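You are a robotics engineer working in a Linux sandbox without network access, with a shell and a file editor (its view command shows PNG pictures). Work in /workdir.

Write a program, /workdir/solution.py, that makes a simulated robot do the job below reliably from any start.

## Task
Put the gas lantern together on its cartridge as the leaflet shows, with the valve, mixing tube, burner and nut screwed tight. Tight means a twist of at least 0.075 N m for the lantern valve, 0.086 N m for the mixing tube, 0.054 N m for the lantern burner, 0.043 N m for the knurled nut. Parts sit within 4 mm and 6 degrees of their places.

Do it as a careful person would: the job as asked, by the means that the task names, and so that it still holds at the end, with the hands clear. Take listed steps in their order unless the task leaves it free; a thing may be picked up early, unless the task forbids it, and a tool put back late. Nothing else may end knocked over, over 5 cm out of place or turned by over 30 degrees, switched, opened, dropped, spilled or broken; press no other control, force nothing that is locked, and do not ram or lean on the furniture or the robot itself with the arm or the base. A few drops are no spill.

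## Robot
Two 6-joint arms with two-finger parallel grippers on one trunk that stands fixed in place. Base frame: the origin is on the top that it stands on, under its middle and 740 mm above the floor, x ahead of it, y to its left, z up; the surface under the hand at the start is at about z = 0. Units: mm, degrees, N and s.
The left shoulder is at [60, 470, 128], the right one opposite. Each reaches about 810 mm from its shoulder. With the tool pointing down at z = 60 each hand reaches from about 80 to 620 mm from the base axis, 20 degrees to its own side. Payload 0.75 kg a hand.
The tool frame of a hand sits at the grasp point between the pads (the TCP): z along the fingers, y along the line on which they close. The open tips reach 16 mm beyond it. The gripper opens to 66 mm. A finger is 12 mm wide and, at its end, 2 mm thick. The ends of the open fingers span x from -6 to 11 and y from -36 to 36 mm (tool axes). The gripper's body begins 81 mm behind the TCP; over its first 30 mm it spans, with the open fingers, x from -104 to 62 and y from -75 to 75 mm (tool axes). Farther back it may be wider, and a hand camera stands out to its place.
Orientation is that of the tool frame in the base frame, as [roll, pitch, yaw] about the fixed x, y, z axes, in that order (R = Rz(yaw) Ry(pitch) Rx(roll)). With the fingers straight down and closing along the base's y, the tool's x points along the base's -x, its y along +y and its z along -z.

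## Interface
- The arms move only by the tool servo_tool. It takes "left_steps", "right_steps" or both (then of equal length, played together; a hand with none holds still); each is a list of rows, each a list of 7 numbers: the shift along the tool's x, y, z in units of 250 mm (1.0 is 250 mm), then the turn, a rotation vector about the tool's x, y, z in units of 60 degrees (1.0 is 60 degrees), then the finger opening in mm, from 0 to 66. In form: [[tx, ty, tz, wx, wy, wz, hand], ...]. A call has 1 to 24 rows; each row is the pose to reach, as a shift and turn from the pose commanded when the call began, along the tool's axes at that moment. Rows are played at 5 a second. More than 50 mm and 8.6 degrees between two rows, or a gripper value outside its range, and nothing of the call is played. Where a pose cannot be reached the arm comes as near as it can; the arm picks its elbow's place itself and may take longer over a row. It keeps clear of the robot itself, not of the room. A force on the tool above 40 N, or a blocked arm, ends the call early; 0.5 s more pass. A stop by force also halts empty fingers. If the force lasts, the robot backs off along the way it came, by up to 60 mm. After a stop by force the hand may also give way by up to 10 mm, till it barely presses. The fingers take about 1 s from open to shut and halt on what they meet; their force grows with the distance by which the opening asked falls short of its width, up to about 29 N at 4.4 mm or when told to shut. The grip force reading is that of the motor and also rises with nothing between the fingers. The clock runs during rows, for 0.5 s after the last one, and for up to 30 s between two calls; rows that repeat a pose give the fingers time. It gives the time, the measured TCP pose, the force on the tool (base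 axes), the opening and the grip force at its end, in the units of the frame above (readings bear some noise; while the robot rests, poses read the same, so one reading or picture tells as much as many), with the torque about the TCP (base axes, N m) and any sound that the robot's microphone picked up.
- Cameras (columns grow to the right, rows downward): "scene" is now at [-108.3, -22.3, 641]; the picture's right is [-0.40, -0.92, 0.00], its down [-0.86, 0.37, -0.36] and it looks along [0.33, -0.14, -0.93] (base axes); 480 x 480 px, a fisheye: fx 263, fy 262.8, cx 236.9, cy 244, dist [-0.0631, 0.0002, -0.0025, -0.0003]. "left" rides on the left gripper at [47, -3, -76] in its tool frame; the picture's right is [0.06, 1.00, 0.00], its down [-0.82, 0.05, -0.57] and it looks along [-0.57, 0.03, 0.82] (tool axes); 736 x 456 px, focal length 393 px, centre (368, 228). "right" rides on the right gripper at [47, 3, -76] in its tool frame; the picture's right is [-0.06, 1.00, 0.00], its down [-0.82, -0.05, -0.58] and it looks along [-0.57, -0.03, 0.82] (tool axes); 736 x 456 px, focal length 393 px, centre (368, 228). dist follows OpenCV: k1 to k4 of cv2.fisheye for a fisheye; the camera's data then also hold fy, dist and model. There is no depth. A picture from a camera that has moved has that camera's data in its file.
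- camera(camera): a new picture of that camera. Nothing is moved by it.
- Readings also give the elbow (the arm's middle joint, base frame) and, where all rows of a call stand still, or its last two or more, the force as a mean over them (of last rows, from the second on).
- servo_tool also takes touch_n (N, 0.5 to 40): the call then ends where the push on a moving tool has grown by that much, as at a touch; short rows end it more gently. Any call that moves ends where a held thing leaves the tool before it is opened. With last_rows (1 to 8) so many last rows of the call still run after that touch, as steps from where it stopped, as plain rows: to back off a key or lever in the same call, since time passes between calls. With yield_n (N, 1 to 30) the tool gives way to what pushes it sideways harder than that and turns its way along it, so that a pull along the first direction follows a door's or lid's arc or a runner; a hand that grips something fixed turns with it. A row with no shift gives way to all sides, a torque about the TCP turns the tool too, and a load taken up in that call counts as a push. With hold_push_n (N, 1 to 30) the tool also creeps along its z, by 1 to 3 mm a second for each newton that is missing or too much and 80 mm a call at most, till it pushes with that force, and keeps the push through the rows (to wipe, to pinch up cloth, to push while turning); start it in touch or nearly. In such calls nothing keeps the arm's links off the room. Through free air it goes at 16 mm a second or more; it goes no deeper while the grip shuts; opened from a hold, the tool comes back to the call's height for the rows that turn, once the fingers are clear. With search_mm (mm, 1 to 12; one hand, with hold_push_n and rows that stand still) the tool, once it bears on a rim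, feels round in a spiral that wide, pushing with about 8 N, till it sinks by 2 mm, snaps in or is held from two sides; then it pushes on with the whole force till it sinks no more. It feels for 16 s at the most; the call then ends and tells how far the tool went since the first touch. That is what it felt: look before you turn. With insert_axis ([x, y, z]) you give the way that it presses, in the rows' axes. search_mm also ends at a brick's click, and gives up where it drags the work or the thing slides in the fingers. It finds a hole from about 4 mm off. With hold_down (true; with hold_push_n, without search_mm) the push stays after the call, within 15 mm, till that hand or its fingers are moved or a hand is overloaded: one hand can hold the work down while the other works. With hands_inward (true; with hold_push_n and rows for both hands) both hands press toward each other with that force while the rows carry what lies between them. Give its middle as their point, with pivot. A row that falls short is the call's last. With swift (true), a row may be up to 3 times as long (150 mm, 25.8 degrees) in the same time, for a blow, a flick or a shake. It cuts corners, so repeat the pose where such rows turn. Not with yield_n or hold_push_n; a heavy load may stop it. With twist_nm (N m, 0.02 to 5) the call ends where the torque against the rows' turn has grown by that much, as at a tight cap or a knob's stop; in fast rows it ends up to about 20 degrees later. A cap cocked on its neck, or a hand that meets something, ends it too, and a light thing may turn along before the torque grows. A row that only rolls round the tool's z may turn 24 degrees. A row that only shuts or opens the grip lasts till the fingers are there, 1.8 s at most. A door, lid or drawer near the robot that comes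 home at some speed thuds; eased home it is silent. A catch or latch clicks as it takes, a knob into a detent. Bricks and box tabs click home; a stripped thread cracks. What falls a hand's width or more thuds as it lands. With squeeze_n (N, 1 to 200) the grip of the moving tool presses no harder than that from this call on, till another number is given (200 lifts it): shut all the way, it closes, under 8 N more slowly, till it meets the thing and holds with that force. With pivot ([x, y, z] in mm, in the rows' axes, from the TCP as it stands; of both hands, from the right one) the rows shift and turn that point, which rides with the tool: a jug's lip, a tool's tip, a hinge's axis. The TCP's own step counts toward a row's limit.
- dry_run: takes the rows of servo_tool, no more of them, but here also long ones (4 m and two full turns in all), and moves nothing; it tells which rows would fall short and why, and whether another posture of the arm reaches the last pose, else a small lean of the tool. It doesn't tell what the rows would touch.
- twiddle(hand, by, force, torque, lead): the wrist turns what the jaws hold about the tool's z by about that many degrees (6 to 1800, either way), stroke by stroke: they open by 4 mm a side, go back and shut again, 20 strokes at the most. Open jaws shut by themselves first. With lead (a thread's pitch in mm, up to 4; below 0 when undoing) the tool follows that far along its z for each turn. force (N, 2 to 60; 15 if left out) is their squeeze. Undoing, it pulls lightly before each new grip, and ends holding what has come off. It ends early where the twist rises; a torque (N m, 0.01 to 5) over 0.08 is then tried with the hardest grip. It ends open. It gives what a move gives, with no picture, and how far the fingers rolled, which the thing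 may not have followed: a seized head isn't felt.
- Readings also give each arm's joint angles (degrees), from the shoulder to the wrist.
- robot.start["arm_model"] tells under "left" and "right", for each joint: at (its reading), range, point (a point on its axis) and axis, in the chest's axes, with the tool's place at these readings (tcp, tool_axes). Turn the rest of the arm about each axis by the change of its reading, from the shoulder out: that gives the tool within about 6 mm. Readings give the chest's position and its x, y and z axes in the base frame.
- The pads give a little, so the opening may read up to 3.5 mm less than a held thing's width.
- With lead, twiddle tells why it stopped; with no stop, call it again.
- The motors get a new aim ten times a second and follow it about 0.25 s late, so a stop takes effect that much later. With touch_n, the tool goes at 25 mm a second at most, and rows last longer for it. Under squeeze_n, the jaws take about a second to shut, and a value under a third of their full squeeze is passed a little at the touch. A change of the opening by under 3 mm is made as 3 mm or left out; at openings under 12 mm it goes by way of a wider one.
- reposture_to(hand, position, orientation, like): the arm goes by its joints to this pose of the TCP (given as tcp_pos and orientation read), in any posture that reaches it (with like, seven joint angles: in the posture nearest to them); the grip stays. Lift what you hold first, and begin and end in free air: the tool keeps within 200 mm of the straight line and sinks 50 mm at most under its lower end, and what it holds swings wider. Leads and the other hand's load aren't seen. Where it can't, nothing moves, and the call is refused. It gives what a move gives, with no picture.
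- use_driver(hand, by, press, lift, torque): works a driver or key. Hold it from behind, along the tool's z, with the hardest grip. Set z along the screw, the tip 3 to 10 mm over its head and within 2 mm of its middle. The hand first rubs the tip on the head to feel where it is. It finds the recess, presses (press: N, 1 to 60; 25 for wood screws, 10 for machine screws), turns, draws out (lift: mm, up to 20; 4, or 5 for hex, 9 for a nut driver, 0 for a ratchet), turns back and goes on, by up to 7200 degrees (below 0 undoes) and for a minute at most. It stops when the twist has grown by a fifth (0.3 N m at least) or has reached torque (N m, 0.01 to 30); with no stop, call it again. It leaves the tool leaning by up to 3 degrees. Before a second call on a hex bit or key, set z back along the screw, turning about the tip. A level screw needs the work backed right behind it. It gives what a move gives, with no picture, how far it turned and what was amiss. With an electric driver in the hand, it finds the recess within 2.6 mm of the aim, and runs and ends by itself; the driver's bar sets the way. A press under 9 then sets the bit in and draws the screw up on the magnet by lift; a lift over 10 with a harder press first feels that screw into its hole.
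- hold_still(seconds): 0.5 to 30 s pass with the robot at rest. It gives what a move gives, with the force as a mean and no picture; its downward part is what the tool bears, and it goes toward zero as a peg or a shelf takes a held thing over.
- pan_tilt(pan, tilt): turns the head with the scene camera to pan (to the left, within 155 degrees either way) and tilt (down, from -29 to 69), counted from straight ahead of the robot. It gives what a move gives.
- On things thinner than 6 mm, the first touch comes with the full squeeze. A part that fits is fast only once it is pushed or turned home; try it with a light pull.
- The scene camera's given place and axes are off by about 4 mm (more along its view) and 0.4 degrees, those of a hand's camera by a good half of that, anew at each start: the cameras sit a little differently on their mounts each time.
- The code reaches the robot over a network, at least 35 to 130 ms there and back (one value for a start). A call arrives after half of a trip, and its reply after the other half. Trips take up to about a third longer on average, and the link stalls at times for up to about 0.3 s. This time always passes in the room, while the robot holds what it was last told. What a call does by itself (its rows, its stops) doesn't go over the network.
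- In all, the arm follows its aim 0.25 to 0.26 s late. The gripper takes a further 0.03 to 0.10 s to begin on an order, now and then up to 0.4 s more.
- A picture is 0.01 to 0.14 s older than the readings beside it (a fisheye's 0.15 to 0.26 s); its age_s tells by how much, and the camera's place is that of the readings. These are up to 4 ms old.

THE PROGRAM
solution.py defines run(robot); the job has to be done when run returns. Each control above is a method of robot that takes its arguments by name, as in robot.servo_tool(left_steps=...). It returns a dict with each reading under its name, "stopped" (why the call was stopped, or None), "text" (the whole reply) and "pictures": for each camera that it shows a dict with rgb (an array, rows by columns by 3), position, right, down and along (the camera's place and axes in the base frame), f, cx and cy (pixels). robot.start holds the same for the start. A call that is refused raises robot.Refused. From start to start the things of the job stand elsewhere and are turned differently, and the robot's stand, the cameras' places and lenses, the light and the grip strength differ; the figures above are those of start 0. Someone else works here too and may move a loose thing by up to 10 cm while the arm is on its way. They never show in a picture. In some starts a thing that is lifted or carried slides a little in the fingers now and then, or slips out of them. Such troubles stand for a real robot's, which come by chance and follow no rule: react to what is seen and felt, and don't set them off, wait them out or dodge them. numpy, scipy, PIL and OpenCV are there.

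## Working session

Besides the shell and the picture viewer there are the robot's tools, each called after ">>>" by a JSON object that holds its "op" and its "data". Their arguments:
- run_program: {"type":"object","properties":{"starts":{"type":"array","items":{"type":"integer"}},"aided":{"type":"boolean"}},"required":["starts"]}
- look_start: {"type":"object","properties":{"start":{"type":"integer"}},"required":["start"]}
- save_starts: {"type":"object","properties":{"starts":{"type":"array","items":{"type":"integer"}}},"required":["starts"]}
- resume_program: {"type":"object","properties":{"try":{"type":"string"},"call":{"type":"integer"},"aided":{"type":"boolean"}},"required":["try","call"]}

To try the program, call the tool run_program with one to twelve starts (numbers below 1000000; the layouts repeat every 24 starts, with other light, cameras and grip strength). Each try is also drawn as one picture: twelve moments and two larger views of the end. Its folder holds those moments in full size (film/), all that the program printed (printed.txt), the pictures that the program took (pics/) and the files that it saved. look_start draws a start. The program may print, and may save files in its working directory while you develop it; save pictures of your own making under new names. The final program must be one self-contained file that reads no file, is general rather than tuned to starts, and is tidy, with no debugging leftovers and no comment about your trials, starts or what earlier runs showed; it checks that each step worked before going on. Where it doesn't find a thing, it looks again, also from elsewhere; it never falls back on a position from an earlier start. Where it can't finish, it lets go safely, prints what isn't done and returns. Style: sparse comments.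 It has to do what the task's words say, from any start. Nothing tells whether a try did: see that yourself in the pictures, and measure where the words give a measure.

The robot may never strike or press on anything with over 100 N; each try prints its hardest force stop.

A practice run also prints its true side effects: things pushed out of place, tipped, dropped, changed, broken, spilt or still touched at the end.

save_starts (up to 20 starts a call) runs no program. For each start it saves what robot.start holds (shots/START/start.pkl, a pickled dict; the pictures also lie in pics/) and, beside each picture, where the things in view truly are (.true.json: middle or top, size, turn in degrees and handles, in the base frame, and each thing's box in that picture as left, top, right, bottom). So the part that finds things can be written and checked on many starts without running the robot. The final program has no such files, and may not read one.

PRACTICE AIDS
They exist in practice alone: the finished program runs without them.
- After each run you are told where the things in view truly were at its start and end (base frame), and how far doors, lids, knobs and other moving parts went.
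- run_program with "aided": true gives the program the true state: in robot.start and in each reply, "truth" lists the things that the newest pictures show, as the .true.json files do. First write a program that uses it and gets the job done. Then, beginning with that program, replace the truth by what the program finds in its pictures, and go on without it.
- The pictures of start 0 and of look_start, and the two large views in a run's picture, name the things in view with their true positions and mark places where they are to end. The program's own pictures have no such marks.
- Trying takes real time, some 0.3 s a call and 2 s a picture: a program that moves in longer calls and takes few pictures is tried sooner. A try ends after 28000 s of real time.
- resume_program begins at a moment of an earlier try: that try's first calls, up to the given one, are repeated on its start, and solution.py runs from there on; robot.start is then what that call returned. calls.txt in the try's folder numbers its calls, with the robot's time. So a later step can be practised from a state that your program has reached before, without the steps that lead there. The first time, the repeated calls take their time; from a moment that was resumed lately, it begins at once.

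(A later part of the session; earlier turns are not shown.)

```bash
cd /workdir && cat src/a_geom.py && cat src/b_vision.py
```

```text
"""Puts the gas lantern together on its cartridge.

The outlines of the parts are fitted to the hand cameras' pictures. One filter follows where the parts
are and how far the arms truly lie from their readings; the arms are steered by that estimate.
Lengths are in mm, angles in radians, poses are 4 x 4 matrices.
"""
from itertools import product

import cv2
import numpy as np

DEG = np.pi / 180
UP = np.array([0, 0, 1.])


# ---------------------------------------------------------------- poses

def rot(v):
    return cv2.Rodrigues(np.asarray(v, float))[0]


def rotvec(R):
    v = np.array([R[2, 1] - R[1, 2], R[0, 2] - R[2, 0], R[1, 0] - R[0, 1]]) / 2
    s, c = np.linalg.norm(v), (np.trace(R) - 1) / 2
    return v * np.arctan2(s, c) / max(s, 1e-12) if c > -.99 else cv2.Rodrigues(R)[0].ravel()


def pose(t=(0, 0, 0), R=np.eye(3)):
    T = np.eye(4)
    T[:3, :3], T[:3, 3] = R, t
    return T


def inv(T):
    return pose(-T[:3, :3].T @ T[:3, 3], T[:3, :3].T)


def apply(T, P):
    return P @ T[:3, :3].T + T[:3, 3]


def moved(T, d):
    """T shifted by d[:3] and turned about its own origin by d[3:]."""
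    return pose(T[:3, 3] + d[:3], rot(d[3:]) @ T[:3, :3])


def gap(A, B):
    """The move that takes B to A."""
    return np.r_[A[:3, 3] - B[:3, 3], rotvec(A[:3, :3] @ B[:3, :3].T)]


def raised(T, z):
    return pose(z * UP) @ T


def skew(v):
    return np.array([[0, -v[2], v[1]], [v[2], 0, -v[0]], [-v[1], v[0], 0]])


def unit(v):
    return v / np.maximum(np.linalg.norm(v, axis=-1, keepdims=True), 1e-9)


def bearing(v):
    return np.arctan2(v[1], v[0])


def toward(angle):
    return np.array([np.cos(angle), np.sin(angle), 0])


def wrap(angle, period=2 * np.pi):
    return (angle + period / 2) % period - period / 2


def squared(columns):
    u, _, vt = np.linalg.svd(np.array(columns, float).T)
    return u @ vt


def spread(xy=0., z=0., tilt=0., yaw=0.):
    """Standard deviations of a pose, from mm and degrees."""
    return np.array([xy, xy, z, tilt * DEG, tilt * DEG, yaw * DEG])


# ---------------------------------------------------------------- shapes

class Lathe:
    """A body of revolution, from closed anticlockwise (r, z) outlines; marks are further circles."""

    def __init__(self, *outlines, marks=(), crease=25, clear=False):
        corners, sides = [], []
        for line in outlines:
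            line = np.array(line, float)
            run = np.roll(line, -1, 0) - line
            normal = unit(np.c_[run[:, 1], -run[:, 0]])
            for i, (r, z) in enumerate(line):
                if r > 0:
                    sharp = normal[i] @ normal[i - 1] < np.cos(crease * DEG)
                    corners.append([r, z, *normal[i - 1], *normal[i], sharp])
                if r > 0 or run[i, 0] > 0:
                    sides.append([r, z, *run[i], *normal[i]])
        corners += [[r, z, nr, nz, nr, nz, 1] for r, z, nr, nz in marks]
        self.corners, self.sides, self.clear = np.array(corners), np.array(sides), clear
        self.radius, self.height = self.corners[:, :2].max(0)

    def hides(self, P, eye):
        hit = np.zeros(len(P), bool)
        if self.clear:
            return hit
        D = eye - P
        r, z, dr, dz = self.sides.T[:4]
        dz = np.where(np.abs(dz) < 1e-3, 1e-3, dz)
        a0, a1 = r + dr / dz * (P[:, 2:] - z), dr / dz * D[:, 2:]
        A = (D[:, :2] ** 2).sum(1)[:, None] - a1 ** 2
        B = (P[:, :2] * D[:, :2]).sum(1)[:, None] - a0 * a1
        disc = B * B - A * ((P[:, :2] ** 2).sum(1)[:, None] - a0 ** 2)
        for sign in (1, -1):
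            t = (-B + sign * np.sqrt(np.maximum(disc, 0))) / np.where(np.abs(A) < 1e-9, 1e-9, A)
            along = (P[:, 2:] + t * D[:, 2:] - z) / dz
            hit |= ((disc > 0) & (t > 0) & (t < 1) & (along >= 0) & (along <= 1)).any(1)
        return hit

    def edges(self, eye, step):
        """Points and tangents of the creases and silhouettes that are seen from eye."""
        rows = []
        for i, (r, z, ar, az, br, bz, sharp) in enumerate(self.corners):
            n = max(10, int(2 * np.pi * r / step))
            a = (np.arange(n) + .37 * i) * 2 * np.pi / n
            out = eye[0] * np.cos(a) + eye[1] * np.sin(a) - r
            front, back = out * ar + (eye[2] - z) * az > 0, out * br + (eye[2] - z) * bz > 0
            a = a[front | back if sharp else front != back]
            rows.append(np.column_stack([a, np.tile([r, z, 0, 1, 0, ar + br, az + bz], (len(a), 1))]))
        for r, z, dr, dz, nr, nz in self.sides[self.sides[:, 4] > 1e-3]:
            cos = (r - nz * (eye[2] - z) / nr) / max(np.hypot(*eye[:2]), 1e-6)
            n = int(np.hypot(dr, dz) / step + .5)
            if abs(cos) < 1 and n:
                rows += [[[bearing(eye) + sign * np.arccos(cos), r + k * dr, z + k * dz, dr, 0, dz, nr, nz]]
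                         for sign in (1, -1) for k in (np.arange(n) + .5) / n]
        a, r, z, tr, ta, tz, nr, nz = np.vstack(rows).T
        c, s = np.cos(a), np.sin(a)
        P = np.c_[r * c, r * s, z]
        seen = ~self.hides(P + .15 * unit(np.c_[nr * c, nr * s, nz]), eye)
        return P[seen], unit(np.c_[tr * c - ta * s, tr * s + ta * c, tz])[seen]


def along_segments(A, B, step):
    n = (np.linalg.norm(B - A, axis=1) / step).astype(int)
    i = np.repeat(np.arange(len(A)), n)
    share = (np.arange(len(i)) - np.repeat(np.cumsum(n) - n, n) + 1) / (n[i] + 1)
    return A[i] + share[:, None] * (B - A)[i], unit(B - A)[i], i


class Prisms:
    """Convex solids, each given as (number of corners, angle of the first, (r, z) sections)."""

    def __init__(self, *solids):
        lines, self.solids = [], []
        for n, first, sections in solids:
            a = first * DEG + np.arange(n) * 2 * np.pi / n
            rings = [np.c_[r * np.cos(a), r * np.sin(a), np.full(n, z)] for r, z in sections]
            walls = [unit(np.cross(np.roll(lo, -1, 0) - lo, hi - lo)) for lo, hi in zip(rings, rings[1:])]
            faces = [np.tile(-UP, (n, 1))] + walls + [np.tile(UP, (n, 1))]
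            for k, ring in enumerate(rings):
                lines += zip(ring, np.roll(ring, -1, 0), faces[k], faces[k + 1])
            for k, wall in enumerate(walls):
                lines += zip(rings[k], rings[k + 1], np.roll(wall, 1, 0), wall)
            N = np.vstack(walls + [UP, -UP])
            self.solids.append((N, (N * np.vstack(rings[:-1] + [rings[-1][0], rings[0][0]])).sum(1)))
        self.lines = np.array(lines)
        self.radius, self.height = np.hypot(*self.lines[:, 0, :2].T).max(), self.lines[:, 0, 2].max()

    def hides(self, P, eye):
        hit = np.zeros(len(P), bool)
        for N, level in self.solids:
            rate = (eye - P) @ N.T
            t = (level - P @ N.T) / np.where(np.abs(rate) < 1e-9, 1e-9, rate)
            hit |= np.maximum(np.where(rate < 0, t, 0).max(1), 0) < np.minimum(np.where(rate >= 0, t, 1).min(1), 1)
        return hit

    def edges(self, eye, step):
        lines = self.lines[((eye - self.lines[:, :1]) * self.lines[:, 2:]).sum(2).max(1) > 0]
        P, T, i = along_segments(lines[:, 0], lines[:, 1], step)
        seen = ~self.hides(P + .15 * (lines[i, 2] + lines[i, 3]), eye)
        return P[seen], T[seen]


class Joined:
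    """Two shapes as one."""

    def __init__(self, a, b):
        self.pairs, self.radius, self.height = ((a, b), (b, a)), max(a.radius, b.radius), max(a.height, b.height)

    def hides(self, P, eye):
        return np.any([shape.hides(P, eye) for shape, _ in self.pairs], 0)

    def edges(self, eye, step):
        rows = [np.hstack(shape.edges(eye, step)) for shape, _ in self.pairs]
        return np.hsplit(np.vstack([r[~other.hides(r[:, :3], eye)] for r, (_, other) in zip(rows, self.pairs)]), 2)


class Fingers:
    """The fingers' sharp edges and their outlines in the tool frame, at one opening."""
    LINES = np.array([[(7.5, .09, 16), (-1.66, .01, 16)], [(-1.66, .01, 16), (-23.5, 6.04, -45)],
                      [(8.4, 2.51, 15), (15.73, 17.8, -20.97)]])
    OUTLINE = np.array([(7.5, 0, 16.5), (-3, 0, 16.5), (-27, 6.5, -48), (-27, 60, -48), (30, 60, -48),
                        (29, 18, -45), (19.5, 20, -36), (7.5, 1.5, 16.5)])
    radius, height = 30, 0

    def __init__(self, width):
        self.lines = np.vstack([(self.LINES + [0, width / 2, 0]) * [1, s, 1] for s in (1, -1)])
        self.outlines = [(self.OUTLINE + [0, width / 2, 0]) * [1, s, 1] for s in (1, -1)]

    def edges(self, eye, step):
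        return along_segments(self.lines[:, 0], self.lines[:, 1], step)[:2]


def wire(r, z):
    return [(r + 1.7 * np.cos(a), z + 1.7 * np.sin(a)) for a in np.arange(8) * np.pi / 4]


SHAPES = {
    'cartridge': Lathe([(0, 0), (56.8, 0), (56.8, 2.1), (57.1, 2.1), (57.1, 11.7), (54.2, 11.7), (54.2, 55.8),
                        (49.3, 67), (36.2, 76.5), (17, 81.3), (17, 85.7), (4.8, 85.7), (4.8, 91.6), (3.9, 94.7),
                        (0, 94.7)], marks=[(11.85, 85.7, 0, 1)], crease=40),
    'valve': Lathe([(0, 0), (15.2, 0), (16, 1), (16, 28.6), (15.1, 30), (7.8, 30), (7.8, 42.7), (7.5, 43.7),
                    (4.1, 43.7), (4.1, 20), (0, 20)], crease=30),
    'holder': Prisms((4, 45, [(31.2, 0), (31.2, 11.7)]), (6, 0, [(6.5, 11.7), (6.5, 22.4), (4.2, 24.9)])),
    'jet': Joined(Prisms((6, 0, [(6.55, 9.3), (6.55, 18.9), (4.15, 20.8)])), Lathe([(0, 0), (4, 0), (4, 9.2), (0, 9.2)])),
    'seat': Lathe([(8.45, 0), (41.9, 0), (41.9, 14.45), (39.9, 14.45), (39.9, 2.1), (33, 2.1), (33, 8.5),
                   (31.4, 8.5), (31.4, 2.1), (8.45, 2.1)]),
    'tube': Lathe([(0, 0), (13.75, 0), (13.75, 23.2), (12.05, 27.7), (6.95, 29.9), (6.95, 45.9), (4.7, 45.9),
                   (4.7, 52.9), (3.9, 54.7), (0, 54.7)], crease=28),
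    'burner': Lathe([(0, 0), (11.9, 0), (11.9, 16.8), (11, 18.5), (3, 18.5), (3, 92.6), (1.95, 94), (0, 94)],
                    marks=[(3, 84.4, 1, 0)], crease=35),
    'mantle': Lathe([(3.5, 0), (8.4, 0), (14, 5), (14, 23.8), (9.9, 30), (3.5, 30)], crease=30),
    'guard': Lathe(wire(36.2, 1.7), wire(36.2, 38), wire(36.2, 70.2)),
    'globe': Lathe([(27.5, 0), (29.9, 0), (29.9, 99.8), (27.5, 99.8)], clear=True),
    'shield': Lathe([(3.35, 0), (32.5, 0), (32.5, 2), (11.1, 3.5), (11.1, 12.8), (9.9, 13.5), (3.35, 13.5)]),
    'hood': Lathe([(3.45, 0), (47.1, 0), (47.1, 1.4), (18, 12.7), (18, 22.7), (16, 24.8), (3.45, 24.8)]),
    'nut': Lathe([(0, 0), (12.9, 0), (12.9, 13.1), (10.3, 17), (5.5, 19.6), (0, 20)],
                 marks=[(12.9, 13.1, 1, .5)], crease=60),
}


# ---------------------------------------------------------------- pictures

class View:
    """One picture; points are given in its camera's frame."""

    def __init__(self, picture):
        self.picture, self.rgb = picture, np.ascontiguousarray(picture['rgb'])
        self.f, self.centre = float(picture['f']), np.array([picture['cx'], picture['cy']], np.float32) - .5
        self.dist = picture.get('dist')
        self.given = pose(picture['position'], squared([picture['right'], picture['down'], picture['along']]))
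        self.size = np.array(self.rgb.shape[1::-1])
        self.smooth = cv2.GaussianBlur(self.rgb.astype(np.float32), (0, 0), .7)
        self.blind = np.ones(self.rgb.shape[:2], np.uint8)
        self.blind[3:-3, 3:-3] = 0
        self.maps = None

    def halved(self):
        half = View(dict(self.picture, rgb=cv2.resize(self.rgb, None, fx=.5, fy=.5, interpolation=cv2.INTER_AREA),
                         **{key: self.picture[key] / 2 for key in ('f', 'cx', 'cy')}))
        half.blind |= self.blind[::2, ::2]
        return half

    def project(self, X):
        u = X[..., :2] / np.maximum(X[..., 2:], 1)
        if self.dist is not None:
            r = np.maximum(np.linalg.norm(u, axis=-1, keepdims=True), 1e-6)
            a = np.arctan(r)
            u = u / r * a * (1 + a * a * (float(self.dist[0]) + a * a * float(self.dist[1] + self.dist[2])))
        return u * self.f + self.centre

    def pixel(self, u):
        u = np.clip(u + .5, 0, self.size - 1).astype(np.int32)
        return u[..., 1], u[..., 0]

    def tint(self, X):
        r, g, b = np.log(self.smooth[self.pixel(self.project(X))] + 8).T
        return np.c_[(r + g + b) / 3, r - b, g - (r + b) / 2]

    def cover(self, outlines):
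        mask = np.zeros_like(self.blind)
        for X in outlines:
            cv2.fillPoly(mask, [self.project(X).round().astype(np.int32)], 1)
        self.blind |= cv2.dilate(mask, np.ones((11, 11), np.uint8))

    def outline(self, shape, T, pixels, others=()):
        """A shape's edge samples: points, picture points and normals, and which of them are in sight."""
        P, tangent = shape.edges(inv(T)[:3, 3], pixels * np.linalg.norm(apply(T, shape.height / 2 * UP)) / self.f)
        X = apply(T, P)
        u = self.project(X)
        run = unit(self.project(apply(T, P + .1 * tangent)) - u)
        # Edges that fall on one another count once.
        free = np.zeros(len(X), bool)
        free[np.unique(np.round(u / (.6 * pixels)) @ [1, 1e4], return_index=True)[1]] = True
        free &= X[:, 2] > 20
        for other, S in others:
            free[free] = ~other.hides(apply(inv(S), X[free]), inv(S)[:3, 3])
        return X[free], u[free], (run[:, ::-1] * [1, -1])[free], self.blind[self.pixel(u[free])] == 0

    def edge_maps(self):
        """Edge strength, for each of eight directions."""
        if self.maps is None:
            coarse = self.dist is None
            image = cv2.GaussianBlur(np.sqrt(self.rgb.astype(np.float32) + 8) * 20, (0, 0), 1.1 if coarse else .6)
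            gx, gy = cv2.Sobel(image, -1, 1, 0) / 8, cv2.Sobel(image, -1, 0, 1) / 8
            e = np.array([np.linalg.norm(gx * float(np.cos(a)) + gy * float(np.sin(a)), axis=2)
                          for a in np.arange(8) * np.pi / 8])
            e = np.maximum(e - .8 * np.roll(e, 4, 0), 0)
            self.maps = np.array([cv2.GaussianBlur(m, (0, 0), 1.2 if coarse else .5) for m in e / (e + 3)])
            self.maps -= .8 * cv2.GaussianBlur(self.maps.mean(0), (0, 0), 5)
            self.maps[:, self.blind > 0] = .03
        return self.maps

    def match(self, u, normal, reach):
        """Offset and strength of the best edge along each normal."""
        d = np.arange(-reach - .5, reach + .75, .5)
        line = u[:, None] + d[:, None] * normal[:, None]
        aside = (normal[:, ::-1] * [-1, 1])[:, None]
        rgb = sum(cv2.remap(self.smooth, (line + k * aside).astype(np.float32), None, cv2.INTER_LINEAR,
                            borderMode=cv2.BORDER_REPLICATE) for k in (-1.5, 0, 1.5)) / 3
        g = np.linalg.norm(rgb[:, 2:] - rgb[:, :-2], axis=2) * np.sqrt(40 / (rgb.mean((1, 2)) + 15))[:, None]
        a, b, c, d = g[:, :-2], g[:, 1:-1], g[:, 2:], d[2:-2]
        peak = np.where((b >= a) & (b > c), b, 0)
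        j = np.argmax(peak / (peak + 6) * np.exp(-.5 * (d / (.6 * reach)) ** 2), 1)
        a, b, c, peak = (m[np.arange(len(u)), j] for m in (a, b, c, peak))
        return d[j] + .5 * np.clip(.5 * (a - c) / np.minimum(a - 2 * b + c, -1e-6), -.5, .5), peak

    def slopes(self, X, normal, T):
        """How the edge points move along their normals with the pose."""
        g = np.c_[normal, -(normal * X[:, :2]).sum(1) / X[:, 2]] * self.f / X[:, 2:]
        return np.c_[g, np.cross(X - T[:3, 3], g)]


def samples(n):
    """Evenly scattered points in the six-dimensional cube from -1 to 1."""
    return 2 * ((.5 + np.arange(n)[:, None] * 1.1127756842787055 ** -np.arange(1, 7)) % 1) - 1


def scan(view, shape, T, cov, others=(), keep=3):
    """Tries the poses that cov allows around T; gives the best few as (score, pose)."""
    X, _, normal, _ = view.outline(shape, T, 4 if view.dist is None else 2, others)
    if len(X) < 12:
        return []
    pick = np.linspace(0, len(X) - 1, min(len(X), 130)).astype(int)
    X, normal = X[pick], normal[pick]
    root = np.linalg.cholesky(cov + 1e-12 * np.eye(6))
    _, pixels, axes = np.linalg.svd(view.slopes(X, normal, T) @ root / np.sqrt(len(X)), full_matrices=False)
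    cells = np.maximum(pixels * (2.2 if view.dist is None else 4), 1)
    z = 2.4 * samples(int(min(np.prod(cells), 30000))) * (cells > 1)
    moves = (z @ axes @ root.T).astype(np.float32)
    direction = np.round(np.arctan2(normal[:, 1], normal[:, 0]) * 8 / np.pi).astype(int) % 8
    levers = np.array([np.c_[np.eye(3), -skew(x - T[:3, 3])] for x in X], np.float32).reshape(-1, 6).T
    shifts, score = [], []
    for chunk in np.array_split(moves, len(moves) // 3000 + 1):
        u = view.project(X.astype(np.float32) + (chunk @ levers).reshape(len(chunk), -1, 3))
        score.append(view.edge_maps()[(direction, *view.pixel(u))].mean(1))
        shifts.append(u[:, ::16])
    score, shifts, best = np.concatenate(score), np.concatenate(shifts), []
    while len(best) < keep and score.max() > -1:
        i = np.argmax(score)
        best.append((score[i], moved(T, moves[i].astype(float))))
        score[np.abs(shifts - shifts[i]).max((1, 2)) < 6] = -1
    return best


class Fit:
    """A shape's pose fitted to a picture's edges from start, under the prior (mean, cov)."""

    def __init__(self, view, shape, start, mean, cov, others=()):
        self.T, self.score, self.count, self.share = start, 0., 0, 0.
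        prior = np.linalg.inv(cov + 1e-12 * np.eye(6))
        for reach in (6, 4, 3, 2.5, 2.5):
            X, u, normal, seen = view.outline(shape, self.T, 3.5, others)
            if seen.sum() < 15:
                return
            off, strength = view.match(u[seen], normal[seen], reach)
            J, d = view.slopes(X[seen], normal[seen], self.T), np.zeros(6)
            for _ in range(3):
                w = (strength > 1.5) * strength / (strength + 6) / (1 + ((J @ d - off) * 5 / reach) ** 2)
                self.info = J.T @ (J * w[:, None])
                d = np.linalg.solve(self.info + prior, J.T @ (w * off) - prior @ gap(self.T, mean))
            self.T, miss = moved(self.T, d), J @ d - off
        self.slope = J.T @ (w * miss)
        self.count, self.share = seen.sum(), seen.mean()
        self.score = np.mean(strength / (strength + 3) * np.exp(-.5 * (miss / .7) ** 2))
        self.merit = self.score * self.share ** .3 - .004 * gap(self.T, mean) @ prior @ gap(self.T, mean)


# Brightness, red against blue and green of each part, relative to the table.
TINTS = {
    'cartridge': (-.1, 1, .02), 'valve': (-.64, .44, .1), 'holder': (-.21, .67, .07), 'seat': (-.8, -.13, .3),
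    'tube': (-.47, 1.09, .3), 'burner': (-.08, .03, 0), 'mantle': (.12, .07, 0), 'guard': (-.03, .01, 0),
    'globe': (-.12, -.01, .03), 'shield': (0, .04, 0), 'hood': (-.71, -.13, .3), 'nut': (-.29, 1.06, .3),
    'jet': (-.3, .8, .2),
}
CIRCLE = np.array([toward(a) for a in np.arange(12) * np.pi / 6])


def off_colour(view, name, T, table):
    """How badly the colours in and around a part at T suit that part standing on the table."""
    shape, wanted = SHAPES[name], np.array(TINTS[name])
    around = np.median(view.tint(apply(T, CIRCLE * (shape.radius + 14))), 0)
    inside = view.tint(apply(T, CIRCLE * shape.radius / 2 + UP * min(shape.height / 2, 15))).mean(0)
    z = np.r_[(inside - around - wanted) / (np.array([.1, .025, .012]) + .18 * np.abs(wanted) + .03 * abs(wanted[1])),
              (around - table) / [.2, .12 if name == 'cartridge' else .03, .02]]
    return np.log1p(z @ z / 6)


def novelties(view, first, table):
    """The places on the table where a scene picture shows something that the first one did not, as (strength, spot)."""
    spots = np.mgrid[-130:520:5, -540:540:5, 10:11].T[0]
    X = apply(inv(view.given), spots.reshape(-1, 3))
    now = view.tint(X)
    new = np.minimum(*(np.linalg.norm((now - old) * [1, 1, 4], axis=1) for old in (first.tint(X), table)))
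    new = cv2.GaussianBlur(np.minimum(new, .4).reshape(spots.shape[:2]), (0, 0), 1.5)
    peaks = (new == cv2.dilate(new, np.ones((9, 9)))) & (new > .06)
    return list(zip(new[peaks], spots[peaks] * [1., 1, 0]))


def find_leaflet(view, table):
    """The pose of the middle of the leaflet's foot, y pointing to its back; None if it isn't seen."""
    grey = np.log(view.smooth.mean(2) + 8) - table[0]
    pale = cv2.morphologyEx((grey > .17).astype(np.uint8), cv2.MORPH_CLOSE, np.ones((5, 5), np.uint8))
    bare = np.abs(grey + .15) < .3
    x, v, dx, dv = np.array([(x, 0, 0, 1) for x in np.linspace(-195, 195, 11)]
                            + [(s * 210, v, -s, 0) for s in (1, -1) for v in range(15, 200, 30)]).T
    best = np.eye(4)
    for step, span, turns, margin in ((14, 650, np.arange(0, 360, 4), 14), (3, 24, np.arange(-5, 6), 6)):
        rims = [np.c_[x + k * dx, (v + k * dv) * .45, np.maximum(v + k * dv, 0) * .89] for k in (margin, -margin)]
        spots = best[:3, 3] + np.mgrid[-span:span:step, -span:span:step, :1].reshape(3, -1).T
        top = 0
        for R in [rot(turn * DEG * UP) @ best[:3, :3] for turn in turns]:
            facing = spots[unit(spots) @ R[:, 1] > .4]
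            inner, outer = (view.pixel(view.project(apply(inv(view.given), facing[:, None] + rim @ R.T)))
                            for rim in rims)
            score = (pale[inner] * bare[outer]).mean(1)
            if score.max(initial=0) > top:
                top, best = score.max(), pose(facing[np.argmax(score)], R)
    return best if top > .55 else None


# ---------------------------------------------------------------- estimate

class Filter:
    """Kalman filter over the errors of all frames."""

    def __init__(self, frames=26):
        self.x, self.P, self.used = np.zeros(6 * frames), np.zeros((6 * frames, 6 * frames)), 0

    def claim(self):
        self.used += 6
        return slice(self.used - 6, self.used)

    def forget(self, slot, sigma):
        self.x[slot] = self.P[slot] = self.P[:, slot] = 0
        self.loosen(slot, sigma)

    def loosen(self, slot, sigma):
        root = np.diag(sigma) if sigma.ndim == 1 else sigma
        self.P[slot, slot] += root @ root.T

    def relative(self, eye, frame):
        """The frame's pose as seen from eye, and its slopes with the state."""
        (A, JA), (B, JB) = eye.locate(), frame.locate()
        J, R = JB - JA, A[:3, :3].T
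        return inv(A) @ B, np.vstack([R @ (J[:3] - skew(B[:3, 3]) @ J[3:]), R @ J[3:]])

    def absorb(self, eye, frame, fit, noise, gate=np.inf):
        """Takes a fit in, unless it disagrees with the estimate by more than gate."""
        damp = np.linalg.inv(np.eye(6) + fit.info @ noise)
        info, slope, before = damp @ fit.info, damp @ fit.slope, self.x.copy()
        for _ in range(3):
            T, H = self.relative(eye, frame)
            cov = H @ self.P @ H.T
            gain = np.linalg.inv(np.eye(6) + info @ cov)
            pull = gain @ (info @ (gap(T, fit.T) - H @ (self.x - before)) + slope)
            self.x = before - self.P @ H.T @ pull
        self.surprise = pull @ (cov + noise) @ pull
        if self.surprise > gate:
            self.x = before
            return False
        self.P -= self.P @ H.T @ gain @ info @ H @ self.P
        self.P = (self.P + self.P.T) / 2
        return True


class Frame:
    """An uncertain pose in a parent frame."""

    def __init__(self, est, parent=None, T=np.eye(4), sigma=np.zeros(6)):
        self.est, self.slot = est, est.claim()
        self.put(parent, T, sigma)

    def put(self, parent, T, sigma):
        self.parent, self.rest = parent, T
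        self.est.forget(self.slot, sigma)

    @property
    def local(self):
        return moved(self.rest, self.est.x[self.slot])

    @property
    def T(self):
        return self.locate()[0]

    def locate(self):
        """The pose in the base frame, and the twist that each state gives it."""
        T, J = self.parent.locate() if self.parent else (np.eye(4), np.zeros((6, len(self.est.x))))
        R, T = T[:3, :3], T @ self.local
        J[:, self.slot] = np.block([[R, skew(T[:3, 3]) @ R], [np.zeros((3, 3)), R]])
        return T, J
```

```bash
cd /workdir && cat src/c_arm.py
```

```text
# ---------------------------------------------------------------- arms

SHOULDER, ROLL = np.eye(6)[[1, 5]]
STIFFNESS = 2e5  # of the shoulder, N mm a radian


class Trouble(Exception):
    """A step did not work."""


def hand_axes(heading, lean=0.):
    """Fingers down, the camera looking toward heading; lean tips the fingers that way."""
    return rot(heading * UP) @ rot([0, -lean, 0]) @ np.diag([-1, 1, -1.])


def heading_of(T):
    return bearing(T[:, 1]) - np.pi / 2


class Arm:
    """One arm. Joint angles are as read; poses are true ones, as far as the filter knows them."""
    JOINTS = [0, 1, 3, 4, 5, 6]

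    def __init__(self, robot, est, side):
        self.robot, self.est, self.side = robot, est, side
        model, chest = robot.start['arm_model'][side], np.array(robot.start['chest position'])
        self.zero = np.radians(model['at'])[self.JOINTS]
        self.points, self.axes = np.array(model['point'])[self.JOINTS] + chest, unit(np.array(model['axis'])[self.JOINTS])
        self.home = pose(model['tcp'] + chest, squared(model['tool_axes']))
        self.low, self.high = np.radians(model['range'])[self.JOINTS].T + np.array([[2 * DEG], [-2 * DEG]])
        self.low[2] = 19 * DEG
        self.shoulder, self.sense = self.points[1], np.sign(self.axes[0, 2])
        self.base = Frame(est, sigma=np.array([6, 2, 1, .1 * DEG, .2 * DEG, 0]))
        self.slot = est.claim()
        est.forget(self.slot, np.array([.6, .6, .6, 1.5, 2.5, 3]) * DEG)
        self.tool = Frame(est, self)
        self.held = self.hold = self.grasp = self.taken = self.heading = self.view = None
        self.parked = self.calibrated = False
        self.read(robot.start)
        self.aim, self.opening = self.q + self.friction(self.q)[0], min(self.width, 66.)
        mount = inv(self.chain(self.q)[0]) @ View(robot.start['pictures'][side]).given
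        self.eye = Frame(est, self.tool, mount, spread(2, 2.5, .25, .25))

    def chain(self, q):
        """The nominal tool pose, and a point and the direction of each joint's axis."""
        R, t, P, A = np.eye(3), np.zeros(3), np.zeros((6, 3)), np.zeros((6, 3))
        for j in range(6):
            P[j], A[j] = R @ self.points[j] + t, R @ self.axes[j]
            R = R @ rot(self.axes[j] * (q[j] - self.zero[j]))
            t = P[j] - R @ self.points[j]
        return pose(t, R) @ self.home, P, A

    def slopes(self, q):
        T, P, A = self.chain(q)
        return T, np.c_[np.cross(A, T[:3, 3] - P), A].T

    def locate(self):
        B, J = self.base.locate()
        T, P, A = self.chain(self.q + self.est.x[self.slot])
        A = A @ B[:3, :3].T
        J[:, self.slot] = np.c_[np.cross(apply(B, P), A), A].T
        return B @ T, J

    def at(self, q):
        return self.base.local @ self.chain(q + self.est.x[self.slot])[0]

    def solve(self, T, seed=None):
        """The joint angles that put the tool at T, or None."""
        T, offsets = inv(self.base.local) @ T, self.est.x[self.slot]
        if seed is None:
            waist = self.radial(T[:3, 3] - 200 * T[:3, 2])
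            seed = np.r_[self.sense * waist, np.radians([10, 80, 0, 90]), self.sense * wrap(waist - heading_of(T))]
        q = seed.copy()
        for _ in range(14):
            now, J = self.slopes(q + offsets)
            miss = gap(T, now)
            if np.abs(miss * [1, 1, 1, 300, 300, 300]).max() < .02:
                return q
            step = np.linalg.lstsq(J, miss, rcond=None)[0]
            q = np.clip(q + step / max(1, np.abs(step).max() / .5), self.low, self.high)
        return None

    def within_reach(self, T):
        """T, with the tool leaning outward about its finger tips if the arm needs that."""
        tips = apply(T, 16 * UP)
        for lean in range(0, 40, 2):
            leaning = pose(tips, rot(lean * DEG * toward(self.radial(tips) - np.pi / 2))) @ pose(-tips) @ T
            if self.solve(leaning) is not None:
                return leaning
        raise Trouble('out of reach')

    def radial(self, point):
        return bearing(point - self.shoulder)

    def read(self, reply):
        """Takes in a reply; the tool's pose sharpens the rounded joint angles."""
        self.reply, self.width = reply, reply[self.side + '_gripper_width']
        roll, pitch, yaw = np.radians(reply[self.side + '_orientation'])
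        told = pose(reply[self.side + '_tcp_pos'], rot([0, 0, yaw]) @ rot([0, pitch, 0]) @ rot([roll, 0, 0]))
        q = np.radians(reply[self.side + '_joint angles'])[self.JOINTS]
        T, J = self.slopes(q)
        weight = 1 / spread(.1, .1, .04, .04)
        self.q = q + np.linalg.lstsq(np.vstack([J * weight[:, None], np.eye(6) / (.035 * DEG)]),
                                     np.r_[gap(told, T) * weight, np.zeros(6)], rcond=None)[0]
        self.est.forget(self.tool.slot, spread(.12, .15, .035, .035))

    def friction(self, q):
        """Middle and half width of the band by which each joint trails its command."""
        reach = np.linalg.norm((self.chain(q)[1][4] - self.shoulder)[:2])
        return (np.array([0, .45 - .0037 * reach, -.38, 0, 0, 0]) * DEG,
                np.array([.08, .22 + .0019 * reach, .17, .13, .06, .12]) * DEG)

    def play(self, steps, aim, **options):
        """Plays rows that end at aim; tells why they were cut short, if they were."""
        try:
            self.read(self.robot.servo_tool(**{self.side + '_steps': steps}, **options))
        except self.robot.Refused as refusal:
            raise Trouble(refusal)
        stopped = self.reply['stopped'] or ('out of reach' if 'out of reach' in self.reply['text'] else None)
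        self.aim = self.q.copy() if stopped else aim
        return stopped

    def send(self, aims, opening=None, **options):
        """Commands the joints along aims."""
        if opening is not None:
            self.opening = float(np.clip(opening, 0, 66))
        rows = []
        for a, b in zip([self.aim] + list(aims), aims):
            rates = np.array([self.slopes(q)[1] @ (b - a) for q in np.linspace(a, b, 5)])
            n = int(max(np.linalg.norm(rates[:, :3], axis=1).max() / 38, np.abs(b - a)[:5].max() / (5 * DEG),
                        np.linalg.norm(rates[:, 3:], axis=1).max() / (7 * DEG))) + 1
            rows += [a + (b - a) * (k + 1) / n for k in range(n)]
        for k in range(0, len(rows), 24):
            back = inv(self.chain(self.aim)[0])
            steps = [gap(back @ self.chain(q)[0], np.eye(4)) for q in rows[k:k + 24]]
            steps = [[*(d[:3] / 250).tolist(), *(d[3:] / (60 * DEG)).tolist(), self.opening] for d in steps]
            stopped = self.play(steps, rows[k:k + 24][-1], **options)
            if stopped:
                raise Trouble(stopped)

    def follow(self, path, opening=None):
        """Leads the joints along path, commanding ahead of their friction."""
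        begin = last = self.q
        aims = []
        for q in path:
            middle, half = self.friction(q)
            side = np.sign(q - last) * (np.abs(q - last) > .04 * DEG)
            if not aims:
                aims.append(last + self.friction(last)[0] + side * half)
            aims.append(q + middle + side * half)
            begin, last = last, q
        self.send(aims + aims[-1:], opening)
        miss = (self.q - last) * (np.abs(last - begin) > .3 * DEG)
        self.aim = self.aim + miss * np.clip(np.abs(miss) / DEG, .25, 1)

    def glide(self, T, step=12.):
        """Goes straight to T."""
        start, path = self.at(self.q), [self.q]
        d = gap(T, start)
        n = int(max(np.linalg.norm(d[:3]) / step, np.linalg.norm(d[3:]) / (6 * DEG))) + 1
        for k in range(n):
            path.append(self.solve(moved(start, d * (k + 1) / n), path[-1]))
            if path[-1] is None:
                raise Trouble('out of reach')
        self.follow(path[1:])

    def poise(self, T, point=(0, 0, 0), lift=4., aside=.5, tries=4):
        """Gets ready to come down to T by the shoulder alone; a fading shake frees the other joints of friction."""
        goal = self.solve(T, self.q)
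        if goal is None:
            raise Trouble('out of reach')
        J = self.slopes(goal)[1]
        hover = goal + SHOULDER * lift / J[2, 1]
        shake = np.array([.35, 0, .6, -.6 * np.sign(J[:2, 0] @ J[:2, 3]), -.7 * np.sign(J[:2, 2] @ J[:2, 4]), .4]) * DEG
        for _ in range(tries):
            middle, half = self.friction(goal)
            off = hover[1] - self.q[1]
            rows = [hover + middle + SHOULDER * np.sign(off) * half[1]] * 2 if abs(off * J[2, 1]) > 1.5 else []
            self.send(rows + [hover + middle + k * shake for k in (1, -.85, .7, -.55, .4, -.3, .2, -.1, 0)])
            self.aim = self.aim + .8 * (self.q - hover) * (1 - SHOULDER * (.6 if rows else 1))
            miss = apply(T, np.array(point)) - apply(self.at(self.q + SHOULDER * (goal[1] - self.q[1])), np.array(point))
            log('   poise', miss, (self.q - hover) / DEG)  #D
            if np.linalg.norm(miss[:2]) < aside and abs((hover[1] - self.q[1]) * J[2, 1]) < lift - 1:
                break

    def sink(self, depth, push=0., rows=4):
        """Lowers the tool by the shoulder alone; what it meets is pressed by about push (N) more."""
        lever = self.slopes(self.q)[1][2, 1]
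        middle, half = self.friction(self.q)
        edge = self.q[1] + middle[1] + half[1]
        ends = np.linspace(edge, edge - (depth + push * lever ** 2 / STIFFNESS) / lever, rows)
        self.send([self.aim + SHOULDER * (end - self.aim[1]) for end in [*ends, ends[-1]]])

    def roll(self, angle, step=20 * DEG, **options):
        """Turns the hand about its own z; tells whether the twist stopped it."""
        n = int(np.ceil(abs(angle) / step))
        for k in range(0, n, 22):
            turns = angle / n * np.arange(1, min(22, n - k) + 1)
            steps = [[0, 0, 0, 0, 0, float(turn / (60 * DEG)), self.opening] for turn in [*turns, turns[-1]]]
            stopped = self.play(steps, self.aim + ROLL * self.sense * turns[-1], **options)
            if stopped and 'torque' not in stopped:
                raise Trouble(stopped)
            if stopped:
                return True
        return False

    @property
    def rolled(self):
        return self.sense * self.q[5]

    def twist(self):
        """The torque with which the hand turns clockwise."""
        return -self.chain(self.q)[0][:3, 2] @ self.robot.hold_still(seconds=.8)[self.side + '_wrist_torque']

    def ease(self):
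        """Stops pressing."""
        self.send([self.q + self.friction(self.q)[0]] * 2)

    def grip(self, opening, rows=5, **options):
        self.send([self.aim] * rows, opening, **options)

    def body(self, opening=None):
        """Points that outline the fingers and the hand, in the tool frame."""
        half = (self.opening if opening is None else opening) / 2
        fingers = [(x, s * (half + y), z) for s in (1, -1) for z, xs, y in
                   ((16, (-2, 8), 2), (-2, (-9, 12), 10), (-21, (-16, 0, 17), 19), (-45, (-24, -7, 10, 28), 26),
                    (-65, (-24, -7, 10, 28), 34)) for x in xs]
        rail = [(x, y, -81) for x in range(-36, 37, 18) for y in np.linspace(-75, 75, 9)]
        spine = [(x, y, -81) for x in (-104, -87, -70, -53, 62) for y in (-34, -17, 0, 17, 34)]
        upper = [(x, y, z) for x, y in ((-36, 75), (36, 75), (0, 75), (-104, 34), (-104, 0), (62, 34), (62, 0))
                 for y in {y, -y} for z in (-115, -150)]
        return np.array(fingers + rail + spine + upper + [(47, y, -68) for y in (-18, 0, 18)] + [(0, 0, -200)], float)
```

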